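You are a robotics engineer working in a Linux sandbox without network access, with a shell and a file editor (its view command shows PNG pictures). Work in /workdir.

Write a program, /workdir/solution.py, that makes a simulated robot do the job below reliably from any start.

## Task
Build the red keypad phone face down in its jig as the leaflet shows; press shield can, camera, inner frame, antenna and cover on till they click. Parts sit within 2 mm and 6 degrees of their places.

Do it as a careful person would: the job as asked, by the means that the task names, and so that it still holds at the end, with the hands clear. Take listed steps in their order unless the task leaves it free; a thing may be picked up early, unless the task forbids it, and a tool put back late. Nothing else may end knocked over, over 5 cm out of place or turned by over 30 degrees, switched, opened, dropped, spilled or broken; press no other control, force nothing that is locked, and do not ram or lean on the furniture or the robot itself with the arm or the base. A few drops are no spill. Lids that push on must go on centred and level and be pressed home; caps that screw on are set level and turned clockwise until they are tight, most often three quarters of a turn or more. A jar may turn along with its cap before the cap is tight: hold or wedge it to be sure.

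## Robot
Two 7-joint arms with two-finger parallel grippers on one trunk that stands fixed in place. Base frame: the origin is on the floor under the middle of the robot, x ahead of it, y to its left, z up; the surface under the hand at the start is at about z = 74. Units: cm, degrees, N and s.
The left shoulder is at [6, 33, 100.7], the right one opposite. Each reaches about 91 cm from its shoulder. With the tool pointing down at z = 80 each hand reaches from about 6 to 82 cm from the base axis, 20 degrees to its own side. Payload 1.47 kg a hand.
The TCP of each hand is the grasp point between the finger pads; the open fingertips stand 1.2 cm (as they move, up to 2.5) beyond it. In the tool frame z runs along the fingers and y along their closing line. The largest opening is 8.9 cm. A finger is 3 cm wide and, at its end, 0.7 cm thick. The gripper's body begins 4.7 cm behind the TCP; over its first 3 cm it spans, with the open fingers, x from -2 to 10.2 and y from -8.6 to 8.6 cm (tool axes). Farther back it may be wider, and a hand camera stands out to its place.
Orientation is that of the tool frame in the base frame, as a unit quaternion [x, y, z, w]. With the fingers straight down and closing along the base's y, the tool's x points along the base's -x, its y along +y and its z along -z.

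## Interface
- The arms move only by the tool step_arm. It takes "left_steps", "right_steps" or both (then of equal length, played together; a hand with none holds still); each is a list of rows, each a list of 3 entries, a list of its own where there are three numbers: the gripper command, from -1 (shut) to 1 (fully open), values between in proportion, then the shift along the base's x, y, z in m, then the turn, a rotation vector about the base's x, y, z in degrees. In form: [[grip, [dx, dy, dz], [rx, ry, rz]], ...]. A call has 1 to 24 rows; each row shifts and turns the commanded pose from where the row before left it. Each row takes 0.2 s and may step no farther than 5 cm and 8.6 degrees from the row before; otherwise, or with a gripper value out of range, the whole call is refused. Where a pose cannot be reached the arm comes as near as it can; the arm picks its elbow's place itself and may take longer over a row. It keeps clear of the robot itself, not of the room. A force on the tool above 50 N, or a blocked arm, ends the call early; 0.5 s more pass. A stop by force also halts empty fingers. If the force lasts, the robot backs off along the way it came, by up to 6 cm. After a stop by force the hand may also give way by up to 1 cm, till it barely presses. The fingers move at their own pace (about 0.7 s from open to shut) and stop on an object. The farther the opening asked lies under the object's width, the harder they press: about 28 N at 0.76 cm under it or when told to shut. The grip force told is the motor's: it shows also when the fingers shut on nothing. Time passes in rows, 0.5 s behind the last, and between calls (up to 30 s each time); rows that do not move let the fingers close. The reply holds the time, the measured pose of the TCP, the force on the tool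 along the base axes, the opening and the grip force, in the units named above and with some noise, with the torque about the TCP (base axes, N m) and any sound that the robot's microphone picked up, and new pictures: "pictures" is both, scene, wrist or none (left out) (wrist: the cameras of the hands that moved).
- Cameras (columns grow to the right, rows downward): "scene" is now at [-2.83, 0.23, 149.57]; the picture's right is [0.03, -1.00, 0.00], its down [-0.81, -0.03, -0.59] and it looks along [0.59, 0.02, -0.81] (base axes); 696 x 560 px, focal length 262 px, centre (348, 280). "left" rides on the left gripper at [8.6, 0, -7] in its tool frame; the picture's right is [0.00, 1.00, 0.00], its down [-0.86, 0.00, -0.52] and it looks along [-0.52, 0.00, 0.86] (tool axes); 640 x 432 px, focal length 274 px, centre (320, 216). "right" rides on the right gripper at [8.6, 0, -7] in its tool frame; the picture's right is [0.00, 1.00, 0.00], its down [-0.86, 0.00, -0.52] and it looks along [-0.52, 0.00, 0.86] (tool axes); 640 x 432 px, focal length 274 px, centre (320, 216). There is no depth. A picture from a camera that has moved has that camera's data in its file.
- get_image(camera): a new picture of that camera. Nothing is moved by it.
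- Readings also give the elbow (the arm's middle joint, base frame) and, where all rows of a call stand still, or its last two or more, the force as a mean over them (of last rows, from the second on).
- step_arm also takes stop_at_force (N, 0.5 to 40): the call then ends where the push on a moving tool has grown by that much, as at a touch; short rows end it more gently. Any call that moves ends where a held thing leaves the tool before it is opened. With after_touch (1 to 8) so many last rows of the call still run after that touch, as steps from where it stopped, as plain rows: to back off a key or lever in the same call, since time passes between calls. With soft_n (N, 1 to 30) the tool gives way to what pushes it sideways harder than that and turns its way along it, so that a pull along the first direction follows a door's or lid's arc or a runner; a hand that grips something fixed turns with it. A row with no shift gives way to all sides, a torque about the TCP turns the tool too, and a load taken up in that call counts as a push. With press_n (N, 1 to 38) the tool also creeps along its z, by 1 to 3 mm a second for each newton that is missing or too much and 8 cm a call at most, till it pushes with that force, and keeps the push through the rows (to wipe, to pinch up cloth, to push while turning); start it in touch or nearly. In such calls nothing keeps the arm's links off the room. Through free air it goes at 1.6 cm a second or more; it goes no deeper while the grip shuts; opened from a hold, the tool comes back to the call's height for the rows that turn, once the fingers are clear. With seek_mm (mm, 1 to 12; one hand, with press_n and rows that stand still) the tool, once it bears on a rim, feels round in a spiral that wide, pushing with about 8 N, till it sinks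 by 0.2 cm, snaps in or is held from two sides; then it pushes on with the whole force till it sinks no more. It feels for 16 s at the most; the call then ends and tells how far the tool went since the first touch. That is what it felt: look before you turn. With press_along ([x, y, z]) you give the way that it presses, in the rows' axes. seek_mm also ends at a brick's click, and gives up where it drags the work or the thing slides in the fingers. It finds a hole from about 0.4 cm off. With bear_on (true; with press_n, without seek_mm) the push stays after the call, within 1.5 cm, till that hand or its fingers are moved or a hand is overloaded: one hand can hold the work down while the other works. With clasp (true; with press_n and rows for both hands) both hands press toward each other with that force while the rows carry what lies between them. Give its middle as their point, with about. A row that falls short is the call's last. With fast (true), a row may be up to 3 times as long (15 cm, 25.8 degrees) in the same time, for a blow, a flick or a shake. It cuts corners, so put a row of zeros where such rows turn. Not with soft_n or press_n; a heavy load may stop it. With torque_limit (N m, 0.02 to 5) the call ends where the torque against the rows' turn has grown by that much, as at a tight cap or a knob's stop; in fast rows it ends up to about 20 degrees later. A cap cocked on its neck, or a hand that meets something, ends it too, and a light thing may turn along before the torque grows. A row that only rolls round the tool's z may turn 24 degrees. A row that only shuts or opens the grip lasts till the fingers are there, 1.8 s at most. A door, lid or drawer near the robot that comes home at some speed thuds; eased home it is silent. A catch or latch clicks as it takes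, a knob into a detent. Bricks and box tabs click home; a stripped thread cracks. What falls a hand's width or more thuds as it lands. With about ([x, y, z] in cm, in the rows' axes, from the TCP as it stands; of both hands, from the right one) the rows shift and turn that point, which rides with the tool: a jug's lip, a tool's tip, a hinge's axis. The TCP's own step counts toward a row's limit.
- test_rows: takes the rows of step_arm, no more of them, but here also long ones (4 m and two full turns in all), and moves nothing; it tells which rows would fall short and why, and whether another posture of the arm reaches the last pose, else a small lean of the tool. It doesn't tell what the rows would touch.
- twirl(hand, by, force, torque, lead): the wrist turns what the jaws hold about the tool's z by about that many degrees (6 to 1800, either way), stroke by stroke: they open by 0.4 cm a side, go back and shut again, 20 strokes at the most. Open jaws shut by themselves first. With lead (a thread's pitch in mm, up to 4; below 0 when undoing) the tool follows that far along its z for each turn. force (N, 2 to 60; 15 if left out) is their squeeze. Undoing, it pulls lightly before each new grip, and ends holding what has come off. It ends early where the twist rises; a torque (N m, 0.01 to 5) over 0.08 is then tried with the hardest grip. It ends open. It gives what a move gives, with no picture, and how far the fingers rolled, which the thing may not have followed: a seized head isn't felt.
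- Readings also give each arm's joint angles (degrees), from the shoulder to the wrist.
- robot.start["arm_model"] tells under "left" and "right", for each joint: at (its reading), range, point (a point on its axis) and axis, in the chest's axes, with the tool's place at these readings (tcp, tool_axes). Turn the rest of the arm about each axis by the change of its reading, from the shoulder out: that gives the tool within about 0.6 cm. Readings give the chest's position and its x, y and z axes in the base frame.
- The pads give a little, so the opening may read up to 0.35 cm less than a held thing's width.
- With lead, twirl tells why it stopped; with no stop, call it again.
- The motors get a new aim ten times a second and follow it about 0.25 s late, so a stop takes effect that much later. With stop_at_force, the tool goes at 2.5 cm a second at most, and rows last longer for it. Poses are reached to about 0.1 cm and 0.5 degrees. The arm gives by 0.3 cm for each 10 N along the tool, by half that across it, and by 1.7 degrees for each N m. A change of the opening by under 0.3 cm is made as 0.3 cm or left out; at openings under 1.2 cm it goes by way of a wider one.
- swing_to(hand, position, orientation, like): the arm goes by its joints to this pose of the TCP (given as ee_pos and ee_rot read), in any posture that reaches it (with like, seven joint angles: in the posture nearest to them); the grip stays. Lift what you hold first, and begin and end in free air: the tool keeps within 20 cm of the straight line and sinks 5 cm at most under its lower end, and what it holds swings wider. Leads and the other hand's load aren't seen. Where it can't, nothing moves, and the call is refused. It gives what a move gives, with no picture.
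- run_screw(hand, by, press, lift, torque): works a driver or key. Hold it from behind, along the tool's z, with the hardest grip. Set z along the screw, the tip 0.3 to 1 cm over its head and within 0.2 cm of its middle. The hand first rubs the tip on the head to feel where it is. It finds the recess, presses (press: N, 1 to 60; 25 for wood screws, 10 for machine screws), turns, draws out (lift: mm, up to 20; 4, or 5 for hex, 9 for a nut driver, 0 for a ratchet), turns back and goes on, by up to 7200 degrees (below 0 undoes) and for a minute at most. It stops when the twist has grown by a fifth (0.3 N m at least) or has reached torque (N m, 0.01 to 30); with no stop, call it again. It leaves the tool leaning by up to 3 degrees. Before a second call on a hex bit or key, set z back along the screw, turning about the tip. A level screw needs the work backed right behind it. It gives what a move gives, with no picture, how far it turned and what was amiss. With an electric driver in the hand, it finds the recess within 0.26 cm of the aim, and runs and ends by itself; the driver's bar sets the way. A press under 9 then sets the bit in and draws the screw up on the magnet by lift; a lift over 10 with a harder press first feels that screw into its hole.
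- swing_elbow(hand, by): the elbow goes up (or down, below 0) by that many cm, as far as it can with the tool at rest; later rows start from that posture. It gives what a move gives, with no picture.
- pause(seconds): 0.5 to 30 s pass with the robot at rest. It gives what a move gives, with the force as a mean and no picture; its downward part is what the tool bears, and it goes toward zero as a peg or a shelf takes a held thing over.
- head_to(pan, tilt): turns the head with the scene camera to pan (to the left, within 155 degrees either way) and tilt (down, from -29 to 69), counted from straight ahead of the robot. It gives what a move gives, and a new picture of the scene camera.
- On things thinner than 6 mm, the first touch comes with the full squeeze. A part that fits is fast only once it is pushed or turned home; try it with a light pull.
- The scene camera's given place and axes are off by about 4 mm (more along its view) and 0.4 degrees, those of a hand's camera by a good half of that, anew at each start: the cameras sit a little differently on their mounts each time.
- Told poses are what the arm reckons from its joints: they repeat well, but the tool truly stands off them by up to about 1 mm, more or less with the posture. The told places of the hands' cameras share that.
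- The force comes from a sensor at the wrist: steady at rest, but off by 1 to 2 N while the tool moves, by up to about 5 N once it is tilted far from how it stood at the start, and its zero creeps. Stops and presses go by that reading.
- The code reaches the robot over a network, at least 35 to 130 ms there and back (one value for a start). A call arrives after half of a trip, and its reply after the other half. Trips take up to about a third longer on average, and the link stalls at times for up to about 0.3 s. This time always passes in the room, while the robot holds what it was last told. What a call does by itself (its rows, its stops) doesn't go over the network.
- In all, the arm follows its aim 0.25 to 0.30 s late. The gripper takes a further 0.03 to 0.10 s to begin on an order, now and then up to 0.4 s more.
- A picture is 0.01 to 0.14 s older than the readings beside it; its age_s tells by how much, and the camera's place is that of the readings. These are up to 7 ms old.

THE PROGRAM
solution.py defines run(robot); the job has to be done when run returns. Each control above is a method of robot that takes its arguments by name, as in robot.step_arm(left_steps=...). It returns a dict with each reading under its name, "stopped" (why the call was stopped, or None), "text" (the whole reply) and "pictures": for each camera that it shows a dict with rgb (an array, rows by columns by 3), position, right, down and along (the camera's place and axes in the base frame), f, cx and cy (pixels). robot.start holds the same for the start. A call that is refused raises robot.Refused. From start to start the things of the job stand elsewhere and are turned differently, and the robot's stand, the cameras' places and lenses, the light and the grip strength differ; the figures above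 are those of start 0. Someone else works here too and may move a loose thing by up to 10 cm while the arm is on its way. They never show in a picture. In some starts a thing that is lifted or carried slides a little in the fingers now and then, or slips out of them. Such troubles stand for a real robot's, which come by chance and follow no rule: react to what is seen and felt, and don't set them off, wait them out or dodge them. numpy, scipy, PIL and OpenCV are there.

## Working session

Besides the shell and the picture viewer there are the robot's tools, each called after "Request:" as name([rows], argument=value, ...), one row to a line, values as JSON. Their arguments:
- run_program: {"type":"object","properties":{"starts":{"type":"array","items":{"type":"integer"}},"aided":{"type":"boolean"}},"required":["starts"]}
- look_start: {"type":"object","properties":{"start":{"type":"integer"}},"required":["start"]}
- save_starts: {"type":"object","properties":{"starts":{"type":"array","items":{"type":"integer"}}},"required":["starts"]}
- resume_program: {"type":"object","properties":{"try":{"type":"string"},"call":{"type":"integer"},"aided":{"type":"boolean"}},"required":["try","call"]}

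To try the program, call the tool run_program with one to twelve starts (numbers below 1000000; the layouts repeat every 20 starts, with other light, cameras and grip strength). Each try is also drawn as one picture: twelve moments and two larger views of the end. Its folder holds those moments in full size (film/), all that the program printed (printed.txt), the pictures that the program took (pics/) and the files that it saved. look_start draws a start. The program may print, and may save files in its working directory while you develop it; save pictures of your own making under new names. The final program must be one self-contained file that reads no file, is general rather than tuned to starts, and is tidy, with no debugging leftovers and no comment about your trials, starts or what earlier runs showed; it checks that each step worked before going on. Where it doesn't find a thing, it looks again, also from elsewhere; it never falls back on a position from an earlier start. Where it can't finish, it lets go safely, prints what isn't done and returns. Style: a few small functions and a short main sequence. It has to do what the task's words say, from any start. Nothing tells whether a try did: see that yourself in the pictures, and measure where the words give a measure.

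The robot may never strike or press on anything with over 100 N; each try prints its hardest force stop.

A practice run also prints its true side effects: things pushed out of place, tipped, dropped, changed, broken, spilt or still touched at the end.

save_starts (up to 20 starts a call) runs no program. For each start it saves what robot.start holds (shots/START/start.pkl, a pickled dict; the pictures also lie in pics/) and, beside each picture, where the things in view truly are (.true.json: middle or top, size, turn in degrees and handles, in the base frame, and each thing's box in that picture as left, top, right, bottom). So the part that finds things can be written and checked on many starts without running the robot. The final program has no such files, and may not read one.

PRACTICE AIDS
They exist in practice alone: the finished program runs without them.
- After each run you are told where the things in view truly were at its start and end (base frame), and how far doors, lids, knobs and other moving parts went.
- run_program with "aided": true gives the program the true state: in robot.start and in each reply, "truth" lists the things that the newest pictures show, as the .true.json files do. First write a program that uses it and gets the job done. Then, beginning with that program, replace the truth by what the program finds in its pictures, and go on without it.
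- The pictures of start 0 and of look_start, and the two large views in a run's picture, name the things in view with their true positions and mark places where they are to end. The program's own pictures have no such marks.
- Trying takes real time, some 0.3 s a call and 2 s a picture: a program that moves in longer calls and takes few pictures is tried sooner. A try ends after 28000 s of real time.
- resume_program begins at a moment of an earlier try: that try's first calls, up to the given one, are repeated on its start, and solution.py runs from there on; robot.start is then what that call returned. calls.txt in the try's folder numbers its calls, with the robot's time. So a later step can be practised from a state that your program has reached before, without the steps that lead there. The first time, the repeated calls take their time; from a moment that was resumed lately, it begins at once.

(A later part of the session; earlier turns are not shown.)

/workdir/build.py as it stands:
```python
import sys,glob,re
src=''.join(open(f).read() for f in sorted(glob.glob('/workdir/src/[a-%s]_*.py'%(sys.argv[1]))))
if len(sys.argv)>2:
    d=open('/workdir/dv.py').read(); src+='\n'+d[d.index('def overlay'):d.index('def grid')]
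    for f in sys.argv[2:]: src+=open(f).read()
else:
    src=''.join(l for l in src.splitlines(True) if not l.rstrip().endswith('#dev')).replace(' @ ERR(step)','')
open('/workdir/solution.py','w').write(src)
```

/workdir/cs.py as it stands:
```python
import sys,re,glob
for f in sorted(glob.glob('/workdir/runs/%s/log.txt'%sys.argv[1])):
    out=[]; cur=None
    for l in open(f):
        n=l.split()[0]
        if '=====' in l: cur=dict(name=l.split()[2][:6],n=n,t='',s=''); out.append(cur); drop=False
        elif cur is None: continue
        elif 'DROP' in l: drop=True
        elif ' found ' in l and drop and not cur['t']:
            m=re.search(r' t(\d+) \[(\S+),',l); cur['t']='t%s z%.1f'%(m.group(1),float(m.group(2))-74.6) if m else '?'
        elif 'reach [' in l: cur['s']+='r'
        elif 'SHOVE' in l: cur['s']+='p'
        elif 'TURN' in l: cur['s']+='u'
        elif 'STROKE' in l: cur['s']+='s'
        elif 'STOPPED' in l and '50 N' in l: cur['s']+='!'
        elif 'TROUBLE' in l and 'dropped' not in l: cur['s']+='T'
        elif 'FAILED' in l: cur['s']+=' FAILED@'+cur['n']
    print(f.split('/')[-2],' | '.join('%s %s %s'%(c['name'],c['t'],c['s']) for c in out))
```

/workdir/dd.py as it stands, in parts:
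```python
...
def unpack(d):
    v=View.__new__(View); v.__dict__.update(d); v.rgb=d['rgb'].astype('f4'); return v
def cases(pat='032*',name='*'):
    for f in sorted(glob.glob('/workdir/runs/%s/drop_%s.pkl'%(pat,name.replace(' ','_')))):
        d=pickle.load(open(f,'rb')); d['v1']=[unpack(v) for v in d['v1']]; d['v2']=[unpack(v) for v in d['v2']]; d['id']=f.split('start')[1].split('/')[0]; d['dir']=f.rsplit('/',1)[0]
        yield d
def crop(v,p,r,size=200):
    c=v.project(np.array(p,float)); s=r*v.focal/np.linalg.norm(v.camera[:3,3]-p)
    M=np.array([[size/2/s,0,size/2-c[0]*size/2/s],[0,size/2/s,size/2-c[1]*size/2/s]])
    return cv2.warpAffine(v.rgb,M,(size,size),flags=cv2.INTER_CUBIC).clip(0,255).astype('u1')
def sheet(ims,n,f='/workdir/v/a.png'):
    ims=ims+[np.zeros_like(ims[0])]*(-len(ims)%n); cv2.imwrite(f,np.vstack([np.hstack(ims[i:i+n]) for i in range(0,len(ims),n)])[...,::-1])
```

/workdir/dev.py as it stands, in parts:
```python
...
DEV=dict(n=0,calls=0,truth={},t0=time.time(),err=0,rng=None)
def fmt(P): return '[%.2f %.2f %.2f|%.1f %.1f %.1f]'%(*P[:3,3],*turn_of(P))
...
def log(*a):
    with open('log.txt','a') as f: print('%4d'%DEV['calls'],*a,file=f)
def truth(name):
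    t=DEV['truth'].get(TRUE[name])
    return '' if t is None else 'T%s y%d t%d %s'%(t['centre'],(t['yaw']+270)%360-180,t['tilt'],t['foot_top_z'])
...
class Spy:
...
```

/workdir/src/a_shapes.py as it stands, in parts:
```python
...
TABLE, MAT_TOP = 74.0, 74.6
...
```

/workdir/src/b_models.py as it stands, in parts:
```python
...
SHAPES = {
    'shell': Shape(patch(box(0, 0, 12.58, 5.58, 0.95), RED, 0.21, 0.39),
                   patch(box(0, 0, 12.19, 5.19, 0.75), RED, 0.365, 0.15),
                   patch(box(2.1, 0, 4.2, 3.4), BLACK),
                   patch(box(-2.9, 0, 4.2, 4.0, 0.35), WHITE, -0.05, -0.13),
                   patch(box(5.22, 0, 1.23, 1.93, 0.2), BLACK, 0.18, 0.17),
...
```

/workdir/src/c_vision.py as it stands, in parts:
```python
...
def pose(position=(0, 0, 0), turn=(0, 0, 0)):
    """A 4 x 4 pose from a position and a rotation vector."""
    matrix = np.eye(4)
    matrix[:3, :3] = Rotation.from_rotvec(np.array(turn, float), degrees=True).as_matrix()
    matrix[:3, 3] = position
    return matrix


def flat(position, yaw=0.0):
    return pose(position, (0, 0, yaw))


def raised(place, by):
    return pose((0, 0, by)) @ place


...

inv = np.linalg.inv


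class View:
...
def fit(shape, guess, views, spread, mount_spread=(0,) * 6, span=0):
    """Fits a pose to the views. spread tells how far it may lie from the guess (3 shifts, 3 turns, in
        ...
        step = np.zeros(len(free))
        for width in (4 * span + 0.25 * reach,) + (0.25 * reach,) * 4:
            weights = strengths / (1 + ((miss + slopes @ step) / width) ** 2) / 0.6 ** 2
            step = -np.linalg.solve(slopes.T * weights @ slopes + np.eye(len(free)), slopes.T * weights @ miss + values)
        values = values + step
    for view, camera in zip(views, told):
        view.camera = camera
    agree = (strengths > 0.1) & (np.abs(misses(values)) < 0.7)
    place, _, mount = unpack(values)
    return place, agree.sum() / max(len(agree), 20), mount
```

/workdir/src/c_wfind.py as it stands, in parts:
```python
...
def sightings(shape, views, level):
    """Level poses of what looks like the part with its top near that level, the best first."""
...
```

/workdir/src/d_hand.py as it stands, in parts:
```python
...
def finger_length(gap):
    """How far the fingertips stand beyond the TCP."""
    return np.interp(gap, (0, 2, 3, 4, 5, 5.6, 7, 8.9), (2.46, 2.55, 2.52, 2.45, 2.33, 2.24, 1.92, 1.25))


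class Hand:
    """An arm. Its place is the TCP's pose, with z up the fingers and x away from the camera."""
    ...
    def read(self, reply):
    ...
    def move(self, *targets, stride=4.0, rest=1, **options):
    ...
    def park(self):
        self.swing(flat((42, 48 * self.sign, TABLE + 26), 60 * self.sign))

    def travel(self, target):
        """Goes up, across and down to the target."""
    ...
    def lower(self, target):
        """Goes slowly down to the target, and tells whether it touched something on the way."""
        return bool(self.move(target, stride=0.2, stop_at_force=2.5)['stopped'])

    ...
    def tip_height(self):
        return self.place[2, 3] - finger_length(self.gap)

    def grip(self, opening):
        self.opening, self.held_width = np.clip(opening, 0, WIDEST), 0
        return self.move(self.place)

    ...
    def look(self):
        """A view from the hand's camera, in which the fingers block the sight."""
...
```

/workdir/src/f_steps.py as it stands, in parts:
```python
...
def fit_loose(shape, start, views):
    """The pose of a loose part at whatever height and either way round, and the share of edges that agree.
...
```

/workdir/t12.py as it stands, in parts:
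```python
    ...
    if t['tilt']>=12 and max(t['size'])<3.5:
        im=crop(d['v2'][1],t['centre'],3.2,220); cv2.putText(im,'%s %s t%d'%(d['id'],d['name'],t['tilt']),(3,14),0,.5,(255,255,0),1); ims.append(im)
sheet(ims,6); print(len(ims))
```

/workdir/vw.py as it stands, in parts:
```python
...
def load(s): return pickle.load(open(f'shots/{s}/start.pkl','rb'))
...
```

View /workdir/runs/037_start17/pics/000_scene.png

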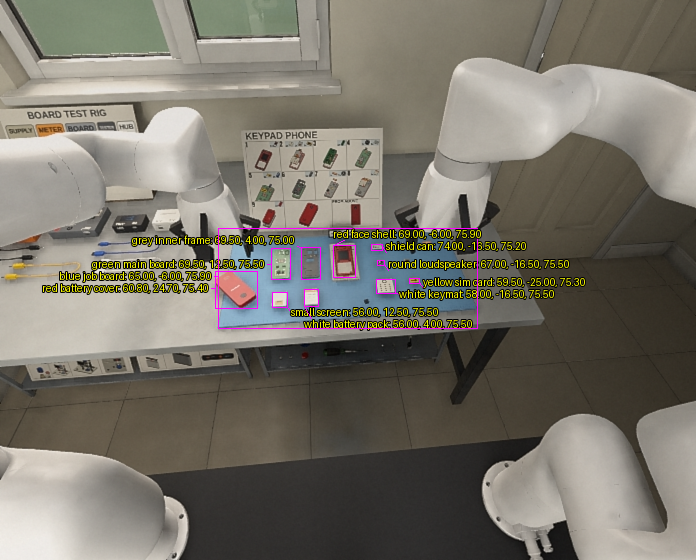

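```bash
cd /workdir && python - <<'E'
import json,glob
t=json.load(open(glob.glob('shots/17/pics/*scene.true.json')[0]))['things']
for x in t: print({k:v for k,v in x.items() if k not in('box','handles')})
E
ls runs/013_start17; tail -5 runs/013_start17/log.txt; cat runs/013_start17/printed.txt | tail -5
```

```text
{'name': 'gold earpiece', 'centre': [67.0, -24.5, 75.5], 'size': [1.6, 0.9, 0.4], 'yaw': -90.0, 'tilt': 0, 'foot_top_z': [75.3, 75.7]}
{'name': 'small screen', 'centre': [56.0, 12.5, 75.5], 'size': [3.8, 4.6, 0.3], 'yaw': -90.0, 'tilt': 0, 'foot_top_z': [75.3, 75.6]}
{'name': 'white keymat', 'centre': [58.0, -16.5, 75.5], 'size': [4.5, 4.6, 0.5], 'yaw': -90.0, 'tilt': 0, 'foot_top_z': [75.3, 75.8]}
{'name': 'green main board', 'centre': [69.5, 12.5, 75.5], 'size': [5.0, 12.0, 0.4], 'yaw': -90.0, 'tilt': 0, 'foot_top_z': [75.3, 75.7]}
{'name': 'blue vibration motor', 'centre': [74.0, -24.5, 75.6], 'size': [0.7, 1.5, 0.7], 'yaw': -90.0, 'tilt': 0, 'foot_top_z': [75.3, 75.9]}
{'name': 'yellow sim card', 'centre': [59.5, -25.0, 75.3], 'size': [2.5, 1.5, 0.1], 'yaw': -90.0, 'tilt': 0, 'foot_top_z': [75.3, 75.4]}
{'name': 'round loudspeaker', 'centre': [67.0, -16.5, 75.5], 'size': [2.0, 2.0, 0.4], 'yaw': -90.0, 'tilt': 0, 'foot_top_z': [75.3, 75.7]}
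{'name': 'white battery pack', 'centre': [56.0, 4.0, 75.5], 'size': [3.6, 5.2, 0.5], 'yaw': -90.0, 'tilt': 0, 'foot_top_z': [75.3, 75.8]}
{'name': 'shield can', 'centre': [74.0, -16.5, 75.2], 'size': [3.0, 2.2, 0.3], 'yaw': -90.0, 'tilt': 0, 'foot_top_z': [75.1, 75.4]}
{'name': 'square camera', 'centre': [53.6, -10.8, 75.0], 'size': [1.2, 1.2, 0.9], 'yaw': -165.0, 'tilt': 0, 'foot_top_z': [74.6, 75.5]}
{'name': 'grey inner frame', 'centre': [69.5, 4.0, 75.0], 'size': [5.1, 12.1, 0.8], 'yaw': -90.0, 'tilt': 0, 'foot_top_z': [74.6, 75.4]}
{'name': 'orange antenna', 'centre': [74.0, -32.0, 75.5], 'size': [2.6, 0.8, 0.5], 'yaw': -90.0, 'tilt': 0, 'foot_top_z': [75.3, 75.8]}
{'name': 'red battery cover', 'centre': [60.8, 24.7, 75.4], 'size': [5.6, 12.6, 1.5], 'yaw': 131.0, 'tilt': 0, 'foot_top_z': [74.6, 76.1]}
{'name': 'blue job board', 'centre': [65.0, -6.0, 75.9], 'size': [68.0, 32.0, 3.8], 'yaw': -90.0, 'tilt': 0, 'foot_top_z': [74.0, 77.8]}
{'name': 'red face shell', 'centre': [69.0, -6.0, 75.9], 'size': [5.6, 12.6, 1.4], 'yaw': -90.0, 'tilt': 0, 'foot_top_z': [75.2, 76.6]}
calls.txt
film
film.png
pics
printed.txt
solution.py
survey.pkltail: cannot open 'runs/013_start17/log.txt' for reading: No such file or directory
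```

```bash
cd /workdir && ls runs/036_start1/pics | head -30; cat mo.py; cat expD.py | head -60
```

```text
000_left.json
000_left.png
000_right.json
000_right.png
000_scene.json
000_scene.png
006_scene.json
006_scene.png
008_left.json
008_left.png
011_left.json
011_left.png
016_right.json
016_right.png
018_right.json
018_right.png
021_right.json
021_right.png
023_right.json
023_right.png
025_right.json
025_right.png
028_right.json
028_right.png
031_right.json
031_right.png
042_left.json
042_left.png
044_left.json
044_left.png
import sys,glob,cv2,numpy as np
fs=[f for p in sys.argv[2:] for f in sorted(glob.glob('/workdir/runs/'+p))]; n=int(sys.argv[1]); ims=[]
for f in fs:
    im=cv2.imread(f); im=cv2.resize(im,(int(im.shape[1]*300/im.shape[0]),300),interpolation=cv2.INTER_AREA); im=im[:,:600]; im=np.pad(im,((0,0),(0,600-im.shape[1]),(0,0)))
    cv2.putText(im,f.split('start')[1][:40],(3,14),0,.5,(0,255,255),1); ims.append(im)
ims+=[np.zeros_like(ims[0])]*(-len(ims)%n)
cv2.imwrite('/workdir/v/a.png',np.vstack([np.hstack(ims[i:i+n]) for i in range(0,len(ims),n)])); print(len(fs))

def see(bench,step,spot):
    shape=SHAPES[step.name]; views=bench.stereo(flat((*spot[:2,3],TABLE+7)))
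    start=flat((*spot[:2,3],MAT_TOP-shape.low[2]),yaw_of(spot))
    near=[p for p in sightings(shape,views,start[2,3]) if apart(p,spot)<12]
    part,share=fit_loose(shape,near[0] if near else start,views); log('lies',fmt(part),'%.2f'%share,truth(step.name)); show('lies',shape,part,views)
    return part
def pinch(bench,step,part,steps,lift,turn=0):
    hand=bench.active; shape=SHAPES[step.name]
    width=shape.size[0 if (step.turn+turn)%180 else 1]
    grasp=min((flat((*part[:2,3],MAT_TOP+finger_length(width+.7)),yaw_of(part)+step.turn+turn+f) for f in (0,180)),key=hand.strain)
    hand.opening=width+.7; hand.travel(raised(grasp,1.5)); hand.settle(raised(grasp,.6),tries=2); hand.lower(raised(grasp,-.5)); t0=hand.tip_height()
    r=hand.move(raised(hand.place,lift)); s='tip %.2f %.2f F %.1f |'%(t0,hand.tip_height(),r[hand.side+'_force'][2])
    for o in steps:
        r=hand.grip(width+o); s+=' %.2f/%.2f/%.0f/%.0f'%(hand.gap-width,hand.tip_height(),r[hand.side+'_force'][2],r[hand.side+'_finger_force'])
    log('PINCH',step.name,turn,s)
    r=hand.move(raised(hand.place,2.5),stride=.8); v=hand.look(); log('  lifted gap %.2f'%(hand.gap-width),r['stopped'],truth(step.name))
    hand.held_width=.1; hand.let_go()
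def drag(bench,step,part,goal,force=4):
    hand=bench.active; hand.opening=0
    grasp=min((flat((0,0,finger_length(0)),f) for f in (0,90,180,270)),key=lambda g:hand.strain(part@g)+hand.strain(goal@g))
    hand.travel(raised(part@grasp,.8)); h=hand.feel()
    r=hand.move(goal@inv(part)@hand.place,stride=.5,press_n=force); log('DRAG felt %.2f tip %.2f'%(h,hand.tip_height()),fmt(goal),fmt(hand.place@inv(grasp)),r[hand.side+'_force'])
    hand.move(raised(hand.place,1.5),stride=.7)

def depths(bench,step,part):
    hand=bench.active; width=width_of(step); part,grasp=grasp_for(bench,step,part)
    hand.opening=0; hand.travel(raised(part,finger_length(0)+1)); top=hand.feel(); hand.move(raised(hand.place,1.5))
    log('top %.2f seen %.2f'%(top,part[2,3]))
    for d in (.32,.27,.22,.17,.12):
        hand.opening=width+.7; g=flat((*(part@grasp)[:2,3],top-d+finger_length(width)),yaw_of(part@grasp))
        hand.move(raised(g,1.2)); hand.settle(g,tries=3); s=''
        for o in (.35,.05,-.25,-.8):
            r=hand.grip(width+o); s+=' %.2f/%.2f/%.0f/%.0f'%(hand.gap-width,top-hand.tip_height(),r[hand.side+'_force'][2],r[hand.side+'_finger_force'])
        log('DEPTH',d,s); ok=hand.gap>width-.1; hand.grip(width+.7)
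        if not ok: break
    hand.move(raised(hand.place,1.5))
def wiggle(bench,step,part,way,per,angle,force=4):
    hand=bench.active; hand.opening=0
    grasp=min((flat((0,0,finger_length(0)),f) for f in (0,90,180,270)),key=lambda g:hand.strain(part@g@flat((0,0,0),-20*hand.sign)))
    hand.travel(raised(part@grasp,.8)); h=hand.feel(); n=int(np.linalg.norm(way)/per/2)*2; p=hand.place
    rows=[[-1,list(np.array(way)/n/100),[0,0,angle*(1 if (k//4)%2 else -1)*(-hand.sign)]] for k in range(n)]
    for i in range(0,n,24): r=hand.read(hand.robot.step_arm(**{hand.side+'_steps':rows[i:i+24]},press_n=force))
    log('WIGGLE',way,per,angle,force,'tip %.2f'%hand.tip_height(),fmt(hand.place@inv(grasp)))
    hand.move(raised(hand.place,1.5),stride=.7)
def push(bench,step,part,by,stride,force):
    hand=bench.active; hand.opening=0; shape=SHAPES[step.name]; s=np.sign(by)
    g=flat((*apply(part,np.array([0,-s*(shape.size[1]/2+1.2),0]))[:2],MAT_TOP+finger_length(0)),(yaw_of(part)+90)%180-90)
    hand.travel(raised(g,.8)); h=hand.feel()
    if not force: hand.move(raised(hand.place,.2))
    r=hand.move(pose(part[:3,1]*(by+.5*s))@hand.place,stride=stride,**(dict(press_n=force) if force else {})); log('PUSH',by,stride,force,'felt %.2f tip %.2f'%(h,hand.tip_height()),r[hand.side+'_force'])
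    hand.move(raised(hand.place,1.5),stride=.7)
def run(robot):
    robot=Spy(robot); hands=(Hand(robot,'left'),Hand(robot,'right'))
    for hand in hands: hand.park()
    bench=Bench(robot,hands); find_phone(bench)
    S={s.name:s for s in STEPS}; bench.seats['main board']=flat((0,0,.52))
    which={54:('sim card',),59:('shield can',),49:('keymat','screen','main board')}[round(hands[0].phone[0,3])]
    for name in which:
        step=S[name]; log('=====',name)
```

View /workdir/runs/036_start1/pics/028_right.png

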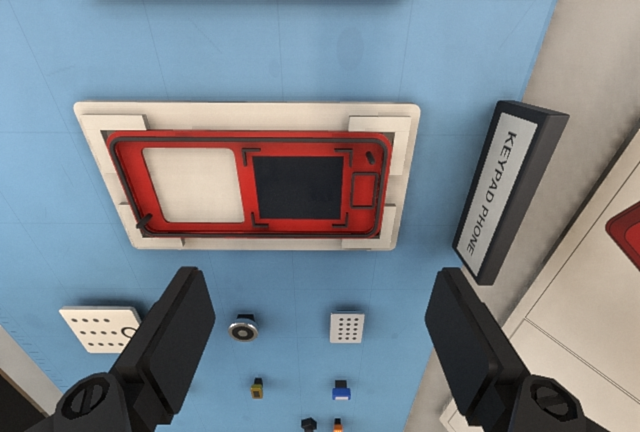

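```bash
cd /workdir && cat > expE.py <<'E'

def run(robot):
    robot=Spy(robot); hands=(Hand(robot,'left'),Hand(robot,'right'))
    for hand in hands: hand.park()
    hand=hands[1]
    shell=flat((69,-6,75.35))
    hand.opening=8.9
    g=flat((69-5.5,-6,MAT_TOP+.15+finger_length(7.4)))
    hand.travel(raised(g,3)); v=hand.look(); log('board',DEV['truth'].get('blue job board'))
    log('touch',hand.lower(g),fmt(hand.place))
    for o in (8.5,8.1,7.7,7.3,6.9,6.5):
        r=hand.grip(o); log(o,hand.gap,r['right_finger_force'],r['right_force'],'%.2f'%hand.tip_height())
        if hand.gap>o+.5: break
    for k in range(9):
        r=hand.move(pose((-.5,.1,0))@hand.place,stride=.2,stop_at_force=25); log(fmt(hand.place),r['right_force'],r['right_wrist_torque'],r['stopped'],hand.gap)
        if r['stopped']: break
    hand.grip(8.9); hand.move(raised(hand.place,5)); hand.look(); log('board',DEV['truth'].get('blue job board'),truth('shell'))
E
python build.py g dev.py expE.py
```

```text
(no output)
```

Request:
run_program(starts=[17], aided=true)

```text
start 17: the program ran to its end; ended at 38 s after 24 calls; force stops 0; side effects: none; picture: runs/038_start17/film.png
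truly, at the start (base frame, cm): gold earpiece middle [67.0, -24.5, 75.5], turned -90.0 degrees; small screen middle [56.0, 12.5, 75.5], turned -90.0 degrees; white keymat middle [58.0, -16.5, 75.5], turned -90.0 degrees; green main board middle [69.5, 12.5, 75.5], turned -90.0 degrees; blue vibration motor middle [74.0, -24.5, 75.6], turned -90.0 degrees; yellow sim card middle [59.5, -25.0, 75.3], turned -90.0 degrees; round loudspeaker middle [67.0, -16.5, 75.5], turned -90.0 degrees; white battery pack middle [56.0, 4.0, 75.5], turned -90.0 degrees; shield can middle [74.0, -16.5, 75.2], turned -90.0 degrees; square camera middle [53.6, -10.8, 75.0], turned -165.0 degrees; grey inner frame middle [69.5, 4.0, 75.0], turned -90.0 degrees; orange antenna middle [74.0, -32.0, 75.5], turned -90.0 degrees; red battery cover middle [60.8, 24.7, 75.4], turned 131.0 degrees; blue job board middle [65.0, -6.0, 75.9], turned -90.0 degrees; red face shell middle [69.0, -6.0, 75.9], turned -90.0 degrees
truly, at the end (base frame, cm): gold earpiece middle [62.8, -24.1, 75.5], turned -91.0 degrees; small screen middle [52.4, 13.1, 75.5], turned -91.0 degrees; white keymat middle [54.0, -15.9, 75.5], turned -91.0 degrees; green main board middle [65.9, 12.9, 75.5], turned -91.0 degrees; blue vibration motor middle [69.8, -24.2, 75.6], turned -91.0 degrees; yellow sim card middle [55.4, -24.5, 75.3], turned -91.0 degrees; round loudspeaker middle [63.0, -16.1, 75.5], turned -91.0 degrees; white battery pack middle [52.3, 4.6, 75.5], turned -91.0 degrees; shield can middle [70.0, -16.2, 75.2], turned -91.0 degrees; square camera middle [49.7, -10.2, 75.0], turned -166.0 degrees; grey inner frame middle [65.8, 4.4, 75.0], turned -91.0 degrees; red battery cover middle [57.6,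 25.2, 75.4], turned 130.0 degrees; blue job board middle [61.1, -5.6, 75.9], turned -91.0 degrees; red face shell middle [65.2, -5.6, 75.9], turned -91.0 degrees; keypad phone leaflet middle [93.9, 1.1, 87.3], turned -93.0 degrees; white usb lead middle [73.7, 55.3, 74.2]
```

```bash
cd /workdir && cat runs/038_start17/log.txt | cut -c1-220
```

```text
   6 board {'name': 'blue job board', 'centre': [65.0, -6.0, 75.9], 'size': [68.0, 32.0, 3.8], 'yaw': -90.0, 'tilt': 0, 'foot_top_z': [74.0, 77.8]}
   7 touch False [63.43 -5.98 76.43|-0.1 0.2 0.1]
   8 8.5 8.47 0.1 [0.0, 0.1, 0.1] 75.04
   9 8.1 8.09 0.1 [0.0, 0.1, 0.0] 74.90
  10 7.7 7.79 3.4 [-0.2, -1.2, 0.5] 74.80
  11 7.3 7.79 22.2 [0.0, -0.4, -0.1] 74.79
  12 6.9 7.79 27.9 [-0.3, 3.0, 0.7] 74.75
  13 [63.20 -6.07 76.45|-0.2 0.0 -0.2] [5.7, 1.0, -0.6] [0.29, -0.14, 0.42] None 7.79
  14 [62.81 -6.03 76.47|-0.2 -0.1 -0.5] [6.2, -2.3, 0.0] [1.05, -0.46, 0.77] None 7.79
  15 [62.30 -6.02 76.49|-0.3 -0.2 -0.6] [6.5, -1.4, 0.0] [0.85, -0.15, 0.66] None 7.79
  16 [61.81 -5.96 76.56|-0.3 -0.2 -0.7] [7.8, -3.3, -0.2] [0.6, -0.57, -0.15] None 7.79
  17 [61.38 -5.91 76.57|-0.5 -0.1 -0.8] [6.7, -3.4, 4.5] [-0.87, -0.67, -1.22] None 7.79
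  18 [60.88 -5.80 76.60|-0.5 -0.2 -0.9] [7.6, -2.1, 0.0] [0.42, -0.07, 0.32] None 7.75
  19 [60.39 -5.78 76.60|-0.3 -0.3 -0.8] [9.1, 1.0, -0.1] [-1.45, -0.27, -0.43] None 7.79
  20 [59.95 -5.70 76.62|-0.3 -0.2 -0.9] [9.6, -2.7, -0.1] [-0.2, 0.24, -0.1] None 7.79
  21 [59.39 -5.60 76.63|-0.3 -0.1 -0.9] [7.0, -0.9, 0.0] [-1.52, -0.38, -0.69] None 7.79
  24 board {'name': 'blue job board', 'centre': [61.1, -5.6, 75.9], 'size': [68.0, 32.0, 3.8], 'yaw': -91.0, 'tilt': 0, 'foot_top_z': [74.0, 77.8]} T[65.2, -5.6, 75.9] y-1 t0 [75.2, 76.6]
```

```bash
cd /workdir && cat dd.py; cat expB.py; python cs.py '036*'
```

```text
from ld import *
import ld
for f in sorted(glob.glob('/workdir/src/[ef]_*.py')): exec(compile(open(f).read(),f,'exec'),ld.__dict__)
ld.log=lambda *a:None; ld.show=lambda *a:None; ld.truth=lambda *a:''
from ld import *
def unpack(d):
    v=View.__new__(View); v.__dict__.update(d); v.rgb=d['rgb'].astype('f4'); return v
def cases(pat='032*',name='*'):
    for f in sorted(glob.glob('/workdir/runs/%s/drop_%s.pkl'%(pat,name.replace(' ','_')))):
        d=pickle.load(open(f,'rb')); d['v1']=[unpack(v) for v in d['v1']]; d['v2']=[unpack(v) for v in d['v2']]; d['id']=f.split('start')[1].split('/')[0]; d['dir']=f.rsplit('/',1)[0]
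        yield d
def crop(v,p,r,size=200):
    c=v.project(np.array(p,float)); s=r*v.focal/np.linalg.norm(v.camera[:3,3]-p)
    M=np.array([[size/2/s,0,size/2-c[0]*size/2/s],[0,size/2/s,size/2-c[1]*size/2/s]])
    return cv2.warpAffine(v.rgb,M,(size,size),flags=cv2.INTER_CUBIC).clip(0,255).astype('u1')
def sheet(ims,n,f='/workdir/v/a.png'):
    ims=ims+[np.zeros_like(ims[0])]*(-len(ims)%n); cv2.imwrite(f,np.vstack([np.hstack(ims[i:i+n]) for i in range(0,len(ims),n)])[...,::-1])

import pickle
def pack(v): return dict(rgb=np.clip(v.rgb+.5,0,255).astype('u1'),told=v.told,camera=v.camera,focal=v.focal,centre=v.centre,blinds=v.blinds,hand=v.hand)
def run(robot):
    robot=Spy(robot); hands=(Hand(robot,'left'),Hand(robot,'right')); rng=DEV['rng']
    for hand in hands: hand.park()
    bench=Bench(robot,hands); find_phone(bench)
    pickle.dump(dict(views=[pack(v) for v in bench.first_views],first=bench.first_places,phone=[h.phone for h in hands]),open('first.pkl','wb'))
    for step in STEPS:
        log('=====',step.name)
        try:
            part=measure(bench,step,bench.first_places[step.name]); hand=bench.active
            if part is None or tilt_of(part)>5: raise Trouble('skip')
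            held=pick(bench,step,part)
            above=raised(bench.seat_of(step)@inv(held),2.6); side=above@pose((4.5,5*hand.sign,0)); level=max(TABLE+6.8,above[2,3])
            rows=hand.rows([at_least(hand.place,level),at_least(side,level),side,above,above,above],4.0)[:24]
            k=int(rng.integers(0,len(rows)-2)); hand.opening=hand.gap+.8; hand.held_width=0
            for r in rows[k:]: r[0]=2*hand.opening/WIDEST-1
            hand.read(robot.step_arm(**{hand.side+'_steps':rows[:k+3]}))
            at=hand.place; hand.move(raised(at,1.5))
            v1=bench.stereo(flat((*at[:2,3],TABLE+9))); t=DEV['truth'].get(TRUE[step.name])
            v2=bench.stereo(flat((*t['centre'][:2],t['centre'][2]+5.3))) if t else []
            t=DEV['truth'].get(TRUE[step.name])
            log('DROP',step.name,'%d/%d'%(k,len(rows)),'hand',at[:2,3],truth(step.name))
            pickle.dump(dict(name=step.name,at=at,v1=[pack(v) for v in v1],v2=[pack(v) for v in v2],truth=t,all=DEV['truth'],phone=hand.phone,side=hand.side),open('drop_%s.pkl'%step.name.replace(' ','_'),'wb'))
        except (Trouble,KeyError) as e: log('TROUBLE',e); bench.active.let_go()
        bench.seats[step.name]=bench.seats[step.base]@flat(step.seat)
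    for hand in hands: hand.park()
036_start1 keymat t0 z0.0 r | screen t0 z0.7  | earpie t0 z0.0 r | main t5 z1.1 Tr | shield t15 z0.0 r | camera t0 z0.0 rrrr | sim   | motor t0 z0.0 r | inner t0 z0.0  | antenn t0 z0.0 r | loudsp t38 z-0.2 rrrrrrrrrrrrrrrrrrrrrrrrrrrrrrTrrrrrrrrrrrrrrrrrrrrrrrrrrrrrrTr | batter t17 z0.0 r | cover t0 z0.0 r
036_start2 keymat t0 z0.7  | screen t20 z0.0 rs | earpie t0 z0.7  | main t5 z1.1 r | shield t13 z0.0 r | camera t0 z0.0  | sim  s | motor t0 z0.7  | inner t15 z0.0 rrrrrTrrrrrTrrrrrTrrrrrTrrrrrT FAILED@669
036_start3 keymat t0 z0.7  | screen t17 z0.0 rs | earpie t0 z0.7  | main t26 z0.0 r | shield t0 z0.0 r | camera t0 z0.0  | sim  s | motor t90 z0.0 TTrTrTT FAILED@593 | inner t12 z0.0 rrrrrTrrrrrTrrrrrTrrrrrTrrrrrT FAILED@839
036_start4 keymat t7 z0.6 r | screen t16 z0.0 r | earpie t0 z0.7  | main t14 z0.0 r | shield t0 z0.0 rTr | camera  TTTTT FAILED@486 | sim   | motor t0 z0.6 r | inner t0 z0.0  | antenn t90 z0.0 TTTTT FAILED@811 | loudsp t0 z0.0 r | batter t0 z0.7  | cover t3 z0.0 r
036_start5 keymat t0 z0.0 r | screen t11 z1.2 rTrTrTrTrT FAILED@144 | earpie t0 z0.0 rTrTrTrTrT FAILED@353 | main t12 z0.0 r | shield t0 z0.0 rTrTrTrTrT FAILED@628 | camera  TTTrTTT FAILED@856 | sim  s | motor t0 z0.7  | inner t18 z0.0 rrrrrTrrrrrTrrrrrTrrrrrTrrrrrT FAILED@1110
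036_start6 keymat t0 z0.0 rr | screen t0 z0.7 rs | earpie t90 z0.0 TTTTT FAILED@234 | main t0 z0.7  | shield t23 z0.7 TTrrrrrrr | camera t0 z0.0  | sim  s | motor t0 z0.0 r | inner t0 z0.0  | antenn t0 z0.0 r | loudsp t29 z-0.1 r | batter t16 z0.0 rs | cover t0 z0.0 r
```

```bash
cd /workdir && grep -l "slipped" runs/*/log.txt; for f in $(grep -l "slipped" runs/02*/log.txt); do echo $f; grep -B4 -A3 "slipped" $f | cut -c1-170; done
```

```text
runs/014_start21/log.txt
runs/014_start22/log.txt
runs/029_start63/log.txt
runs/029_start66/log.txt
runs/029_start67/log.txt
runs/029_start68/log.txt
runs/035_start15/log.txt
runs/036_start4/log.txt
runs/029_start63/log.txt
  45 cal left [43.90 3.98 75.29|0.0 0.0 -0.1] 0.80 [0.16 -0.28 0.17|-0.3 -0.2 -0.1]
  45 ===== keymat 190
  49 found left [32.86 -6.48 75.71|0.0 0.0 -0.0] 0.94 
  58 gap 4.49 4.48
  62 TROUBLE it slipped out of the fingers
  72 found left [40.98 5.14 75.92|0.0 0.0 -15.7] 0.36 
  88 found left [40.99 5.16 75.94|0.0 0.0 -15.9] 0.37 
 108 found left [40.98 5.15 75.91|0.0 0.0 -16.0] 0.37 
runs/029_start66/log.txt
  83 FEEL -0.01
  84 ===== screen 317
  90 found left [30.88 17.53 75.59|0.0 0.0 -0.1] 0.95 
 102 gap 4.6 4.6
 104 TROUBLE it slipped out of the fingers
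 136 TROUBLE it was not found
 174 found right [38.05 7.85 75.19|0.0 0.0 -3.7] 0.47 
 174 TROUBLE it was not found
runs/029_start67/log.txt
 353 after -0.01
 354 ===== sim card 1132
 360 found right [34.49 -14.95 75.42|0.0 0.0 0.1] 0.93 
 369 gap 2.49 2.5
 371 TROUBLE it slipped out of the fingers
 381 found right [47.44 -1.90 74.67|0.0 0.0 -31.0] 1.00 
 383    TOUCHED [-0.02 -0.01 0.92|-0.1 0.2 0.2]
 388 gap 1.71 2.5
runs/029_start68/log.txt
 137 FEEL 0.00
 138 ===== earpiece 573
 142 found right [47.15 -24.46 75.55|0.0 0.0 -0.1] 0.88 
 150 gap 1.6 1.59
 152 TROUBLE it slipped out of the fingers
 162 found right [48.03 -22.45 74.90|0.0 0.0 -0.4] 1.00 
 164    TOUCHED [0.01 -0.01 0.82|-0.0 0.1 0.2]
 169 gap 0.76 1.59
```

```bash
cd /workdir && for f in runs/014_start2[12]/log.txt runs/035_start15/log.txt; do echo $f; grep -B4 -A1 "slipped" $f | cut -c1-170; done; grep -il "slip\|left the\|leaves" runs/*/printed.txt | head -20; python - <<'E'
import sys; sys.path.insert(0,'/workdir')
import pickle,glob,numpy as np
rows={}
for f in sorted(glob.glob('/workdir/runs/032*/drop_*.pkl')):
    d=pickle.load(open(f,'rb')); t=d['truth']
    if t is None: rows.setdefault(d['name'],[]).append('none'); continue
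    p=np.array(t['centre'][:2])-d['phone'][:2,3]
    rows.setdefault(d['name'],[]).append('t%d z%.1f (%.0f,%.0f)'%(t['tilt'],t['foot_top_z'][0]-74.6,*p))
for k,v in rows.items(): print(k,' | '.join(v))
E
```

```text
runs/014_start21/log.txt
 469 AFTER 0.04
 470 ===== antenna 1457
 476 found right [59.00 -26.89 75.73|0.0 0.0 0.2] 1.00 T[59.1, -27.0, 75.5] y0 t0 [75.3, 75.8]
 487 gap 2.61 2.58 [0.02 0.04 -2.23|0.0 0.1 -0.1]
 488 TROUBLE it slipped out of the fingers
 493 found right [59.06 -26.90 75.71|0.0 0.0 0.9] 1.00 T[59.1, -27.0, 75.5] y1 t0 [75.3, 75.8]
runs/014_start22/log.txt
 285 AFTER 0.02
 286 ===== camera 803
 290 found right [33.79 -8.86 75.17|0.0 0.0 53.4] 0.75 T[33.7, -8.9, 75.0] y53 t0 [74.6, 75.5]
 301 gap 1.16 1.185 [-0.05 0.01 -2.13|-0.0 0.1 -0.2]
 305 TROUBLE it slipped out of the fingers
 326 found right [46.95 -24.40 75.06|0.0 0.0 -1.0] 0.45 T[53.1, -5.9, 76.5] y90 t0 [76.0, 76.9]
runs/035_start15/log.txt
 238   lifted gap -0.83 None T[47.4, -5.5, 74.7] y3 t0 [74.6, 74.9]
 245 lies [47.47 -5.52 74.83|0.0 0.0 3.2] 0.75 T[47.4, -5.5, 74.7] y3 t0 [74.6, 74.9]
 247    TOUCHED [-0.02 -0.08 0.10|-0.1 -0.2 -0.0]
 254 gap 3.0 3.0
 256 TROUBLE it slipped out of the fingers
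runs/004_start3/printed.txt
runs/009_start2/printed.txt
runs/029_start63/printed.txt
runs/029_start66/printed.txt
runs/029_start67/printed.txt
runs/029_start68/printed.txt
runs/036_start4/printed.txt
antenna t0 z0.0 (10,-6) | t0 z0.0 (10,-5) | t0 z0.0 (7,-19) | t180 z0.0 (9,-3) | t180 z0.0 (9,-2) | t0 z0.4 (10,-5) | t0 z0.0 (6,-22) | t0 z0.0 (7,-18)
battery t0 z0.7 (-13,10) | t0 z0.7 (-12,9) | t14 z0.6 (-4,4) | t17 z0.0 (5,7) | t0 z0.7 (-13,10) | t9 z0.8 (-3,2) | t7 z0.6 (-1,-0) | t6 z1.7 (2,4)
camera t0 z0.0 (5,-8) | t0 z0.0 (5,-17) | t0 z0.0 (-15,-3) | t0 z0.0 (10,-14) | t0 z0.0 (-16,-0) | t0 z0.0 (6,-8) | t94 z1.6 (1,4)
cover t6 z0.0 (-1,23) | t7 z0.0 (6,21) | t12 z0.0 (-5,-3) | t3 z0.7 (1,12) | t10 z0.0 (-8,13) | t10 z0.2 (-2,-2) | t7 z0.0 (2,22)
earpiece t0 z0.7 (-2,-19) | t0 z0.0 (-1,-17) | t0 z0.7 (-2,-18) | t0 z0.0 (0,-18) | t0 z0.7 (-2,-18) | t0 z0.0 (10,-5) | t0 z0.0 (3,-13) | t0 z0.0 (10,-5)
inner frame t11 z0.0 (4,5) | t25 z0.0 (4,5) | t24 z0.0 (3,4) | t5 z1.2 (1,2) | t0 z0.0 (8,28) | t0 z0.0 (3,7) | t20 z0.0 (4,6)
keymat t21 z-0.1 (-0,-4) | t0 z0.0 (-4,-7) | t0 z0.7 (-11,-10) | t0 z0.7 (-11,-10) | t28 z-0.2 (-4,-4) | t7 z0.0 (-7,-9) | t0 z0.0 (-4,-7) | t6 z0.6 (-3,-0)
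loudspeaker t142 z-0.1 (-2,-8) | t15 z0.3 (-0,-5) | t0 z0.7 (-2,-10) | t12 z0.0 (-0,-7) | t13 z0.5 (0,6) | t10 z-0.1 (-1,-6) | t0 z0.0 (-0,-6) | t180 z0.0 (0,-6)
main board t0 z0.7 (1,18) | t27 z0.0 (2,3) | t29 z0.0 (2,3) | t15 z0.0 (2,5) | t11 z0.0 (4,6) | t2 z0.5 (3,8) | t0 z0.7 (1,18) | t5 z1.1 (2,2)
motor t90 z0.0 (-1,-8) | t0 z0.7 (5,-18) | t90 z0.0 (-1,-7) | t0 z0.0 (0,-9) | t0 z0.6 (1,-3) | t180 z0.0 (2,-4) | t0 z0.0 (3,-14) | t0 z0.7 (5,-18)
screen t22 z0.0 (-2,-5) | t0 z0.7 (-13,18) | t23 z0.0 (-2,-4) | t18 z0.0 (-3,4) | t17 z0.0 (-3,5) | t23 z0.0 (-4,-4) | t0 z0.7 (-12,18) | t0 z0.0 (-4,6)
shield can t0 z0.5 (5,-11) | t15 z0.0 (0,-5) | t23 z0.0 (-0,-5) | t0 z0.0 (1,-6) | t0 z0.0 (1,-5) | t0 z0.0 (3,-8) | t0 z0.0 (2,-7) | t180 z0.0 (3,-10)
sim card t180 z0.0 (-3,-13) | t0 z0.0 (0,-10) | t0 z0.7 (-9,-19) | t0 z0.0 (-7,-16) | t17 z0.8 (4,2) | t17 z0.0 (5,-5) | t0 z0.3 (3,-7) | t0 z0.0 (5,-5)
```

```bash
cd /workdir && cat ld.py && cat > t18.py <<'E'
from dd import *
ims=[]
for d in cases():
    t=d['truth']
    if t and t['tilt']>60:
        for v in d['v2']:
            im=crop(v,t['centre'],2.2,220).copy(); cv2.putText(im,'%s %s t%d'%(d['name'][:6],d['id'],t['tilt']),(3,14),0,.5,(255,255,0),1); ims.append(im)
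sheet(ims,6)
E
OPENBLAS_NUM_THREADS=1 python t18.py
```

```text
import glob,json,pickle,copy
for f in sorted(glob.glob('/workdir/src/[abcd]_*.py')): exec(compile(open(f).read(),f,'exec'))
d=open('/workdir/dv.py').read(); exec(d[d.index('np.set_print'):d.index('def tip')])
def fmt(P): return '%s turn %s'%(P[:3,3],turn_of(P).round(2))
CAM=np.eye(4); CAM[:3,3]=(-8.6,0,7); CAM[:3,:3]=np.c_[(0,1,0),(.857,0,.515),(.515,0,-.857)]
def picture(f):
    p=json.load(open(f)); p['rgb']=cv2.imread(f[:-5]+'.png')[...,::-1]; return p
def blinds(place,gap):
    tip, half = finger_length(gap), gap / 2
    b = [(place, np.array([-3, -9, 4.5]), np.array([3, 9, 20]))]
    for side in (place, place @ flat((0, 0, 0), 180)):
        b += [(side, np.array([-1.6, half - 0.1, -tip - 0.1]), np.array([1.6, half + 0.9, 3])),
                   (side, np.array([-1.6, half, 1.5 - tip]), np.array([1.6, half + 1.6, 6])),
                   (side, np.array([-1.8, half - 1, 4 - tip]), np.array([1.8, 9, 6]))]
    return b
def view(f,gap=8.9,mount=np.eye(4)):
    v=View(picture(f),mount); v.hand=v.told@inv(CAM); v.blinds=blinds(v.hand,gap); v.file=f; return v
def files(run,side): return [f for f in sorted(glob.glob(f'/workdir/runs/{run}/pics/*_{side}.json')) if not f.split('/')[-1].startswith('000')]
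```

View /workdir/v/a.png

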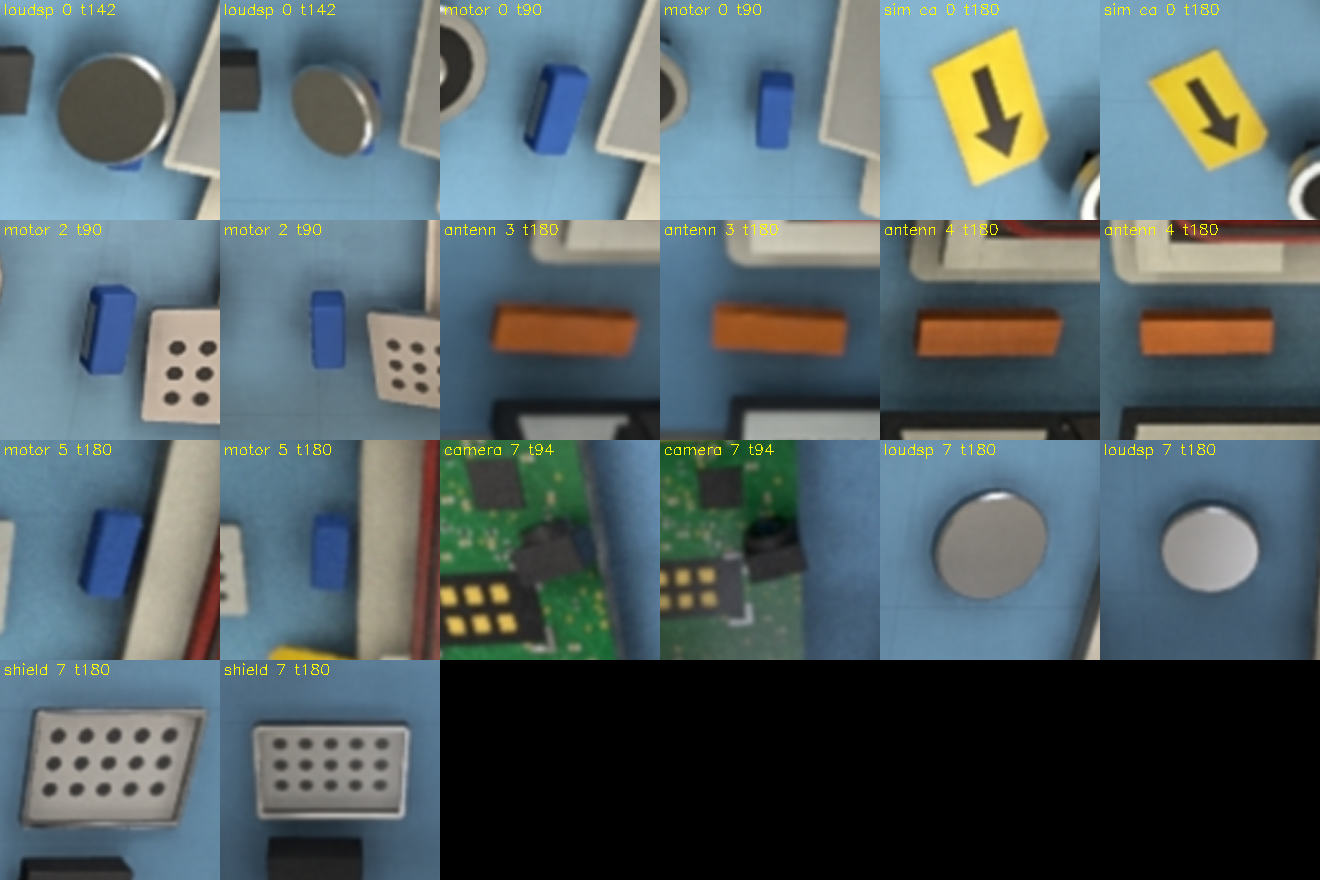

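```bash
cd /workdir && cp -r src src_old036 && python - <<'E'
import re
p='src/c_vision.py'; s=open(p).read()
s=s.replace("""    place, _, mount = unpack(values)
    return place, agree.sum() / max(len(agree), 20), mount
""","""    printed = agree[shape.tones[np.concatenate([match[4] for match in matches])].any(axis=1)]
    place, _, mount = unpack(values)
    LAST[:] = agree.sum() / max(len(agree), 20), (printed.sum() + .5) / (len(printed) + 1)  #dev
    return place, min(agree.sum() / max(len(agree), 20), (2 * printed.sum() + 1) / (len(printed) + 1)), mount
""").replace("inv = np.linalg.inv\n","inv = np.linalg.inv\nLAST = [0, 0]  #dev\n")
open(p,'w').write(s)
E
cat > t19.py <<'E'
from dd import *
import sys
out={}
for d in cases():
    t=d['truth']; name=d['name']
    if not t or name=='camera' or not d['v2']: continue
    if len(sys.argv)>1 and name not in sys.argv[1:]: continue
    shape=SHAPES[name]
    near=[p for p in sightings(shape,d['v2'],TABLE+1-shape.low[2]) if np.linalg.norm(p[:2,3]-t['centre'][:2])<2]
    start=near[0] if near else flat((*t['centre'][:2],TABLE+1-shape.low[2]),t['yaw']+90)
    part,share=ld.fit_loose(shape,start,d['v2'])
    fit(shape,part,d['v2'],(.01,.01,.01,.1,.1,.1))
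    out.setdefault(name,[]).append('t%d%s %.2f(%.2f/%.2f)'%(t['tilt'],'' if near else '?',share,*ld.LAST))
for k,v in out.items(): print(k,' | '.join(v))
E
(OPENBLAS_NUM_THREADS=1 python t19.py antenna battery cover earpiece 'inner frame' keymat > o0.txt &  OPENBLAS_NUM_THREADS=1 python t19.py loudspeaker 'main board' motor screen 'shield can' 'sim card' > o1.txt; wait); cat o0.txt o1.txt
```

```text
antenna t0 0.95(0.95/0.94) | t0 0.89(0.89/0.86) | t0 1.00(1.00/1.00) | t180 0.45(0.51/0.49) | t180 0.31(0.31/0.25) | t0 0.74(0.74/0.70) | t0 0.96(0.96/0.95) | t0 0.95(0.95/0.98)
battery t0 0.96(0.96/0.99) | t0 0.93(0.93/0.93) | t14 0.90(0.98/0.99) | t17 0.76(0.84/0.83) | t0 0.93(0.93/0.89) | t9 0.79(0.86/0.79) | t7 0.81(0.89/0.76) | t6 0.69(0.77/0.65)
cover t6 0.98(0.98/0.99) | t7 0.99(0.99/0.99) | t12 0.94(0.94/0.99) | t3 0.98(0.98/0.97) | t10 0.97(0.97/0.99) | t10 0.97(0.97/0.99) | t7 0.94(0.95/0.97)
earpiece t0 0.82(0.82/0.99) | t0 0.88(0.88/0.97) | t0 0.82(0.82/0.99) | t0 0.83(0.83/0.73) | t0 0.81(0.81/0.99) | t0 0.98(0.98/0.98) | t0 0.91(0.90/0.89) | t0 0.99(0.99/0.99)
inner frame t11 0.96(0.96/0.99) | t25 0.82(0.90/0.98) | t24 0.90(0.91/0.88) | t5? 0.88(0.88/0.94) | t0 0.90(0.90/0.88) | t0 0.94(0.94/0.97) | t20 0.82(0.83/0.88)
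keymat t21? 0.90(0.98/1.00) | t0 0.93(0.93/0.99) | t0 0.92(0.92/1.00) | t0 0.95(0.95/1.00) | t28 0.91(0.99/1.00) | t7 0.90(0.98/0.97) | t0 0.94(0.94/0.99) | t6 0.79(0.87/0.86)
loudspeaker t142? 0.25(0.33/0.12) | t15 0.73(0.81/0.99) | t0 0.92(0.92/1.00) | t12 0.60(0.69/0.82) | t13 0.75(0.83/0.99) | t10 0.71(0.80/0.91) | t0 0.83(0.83/0.93) | t180? 0.05(0.42/0.06)
main board t0 0.95(0.95/0.94) | t27? 0.88(0.96/0.91) | t29 0.87(0.95/0.92) | t15? 0.92(0.92/0.87) | t11? 0.94(0.94/0.91) | t2 0.94(0.94/0.91) | t0 0.92(0.92/0.90) | t5? 0.91(0.90/0.90)
motor t90? 0.54(0.63/0.34) | t0 0.98(0.98/0.99) | t90? 0.15(0.23/0.13) | t0 0.83(0.90/0.95) | t0 0.92(0.92/0.99) | t180? 0.47(0.57/0.29) | t0 0.87(0.88/0.89) | t0 1.00(1.00/0.99)
screen t22 0.89(0.97/1.00) | t0 0.93(0.93/0.95) | t23 0.91(0.99/1.00) | t18 0.88(0.96/0.95) | t17 0.91(0.99/0.99) | t23 0.88(0.95/0.96) | t0 0.96(0.96/0.97) | t0 0.85(0.85/0.90)
shield can t0 0.84(0.84/1.00) | t15 0.78(0.86/1.00) | t23 0.84(0.92/1.00) | t0 0.71(0.71/0.80) | t0 0.91(0.91/1.00) | t0 0.86(0.86/0.97) | t0 0.85(0.85/0.99) | t180 0.82(0.83/1.00)
sim card t180 0.93(0.93/1.00) | t0 0.96(0.96/1.00) | t0 0.94(0.94/1.00) | t0 1.00(1.00/1.00) | t17 0.91(0.99/1.00) | t17 0.87(0.94/1.00) | t0 0.93(0.93/0.99) | t0 0.99(0.99/1.00)
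```

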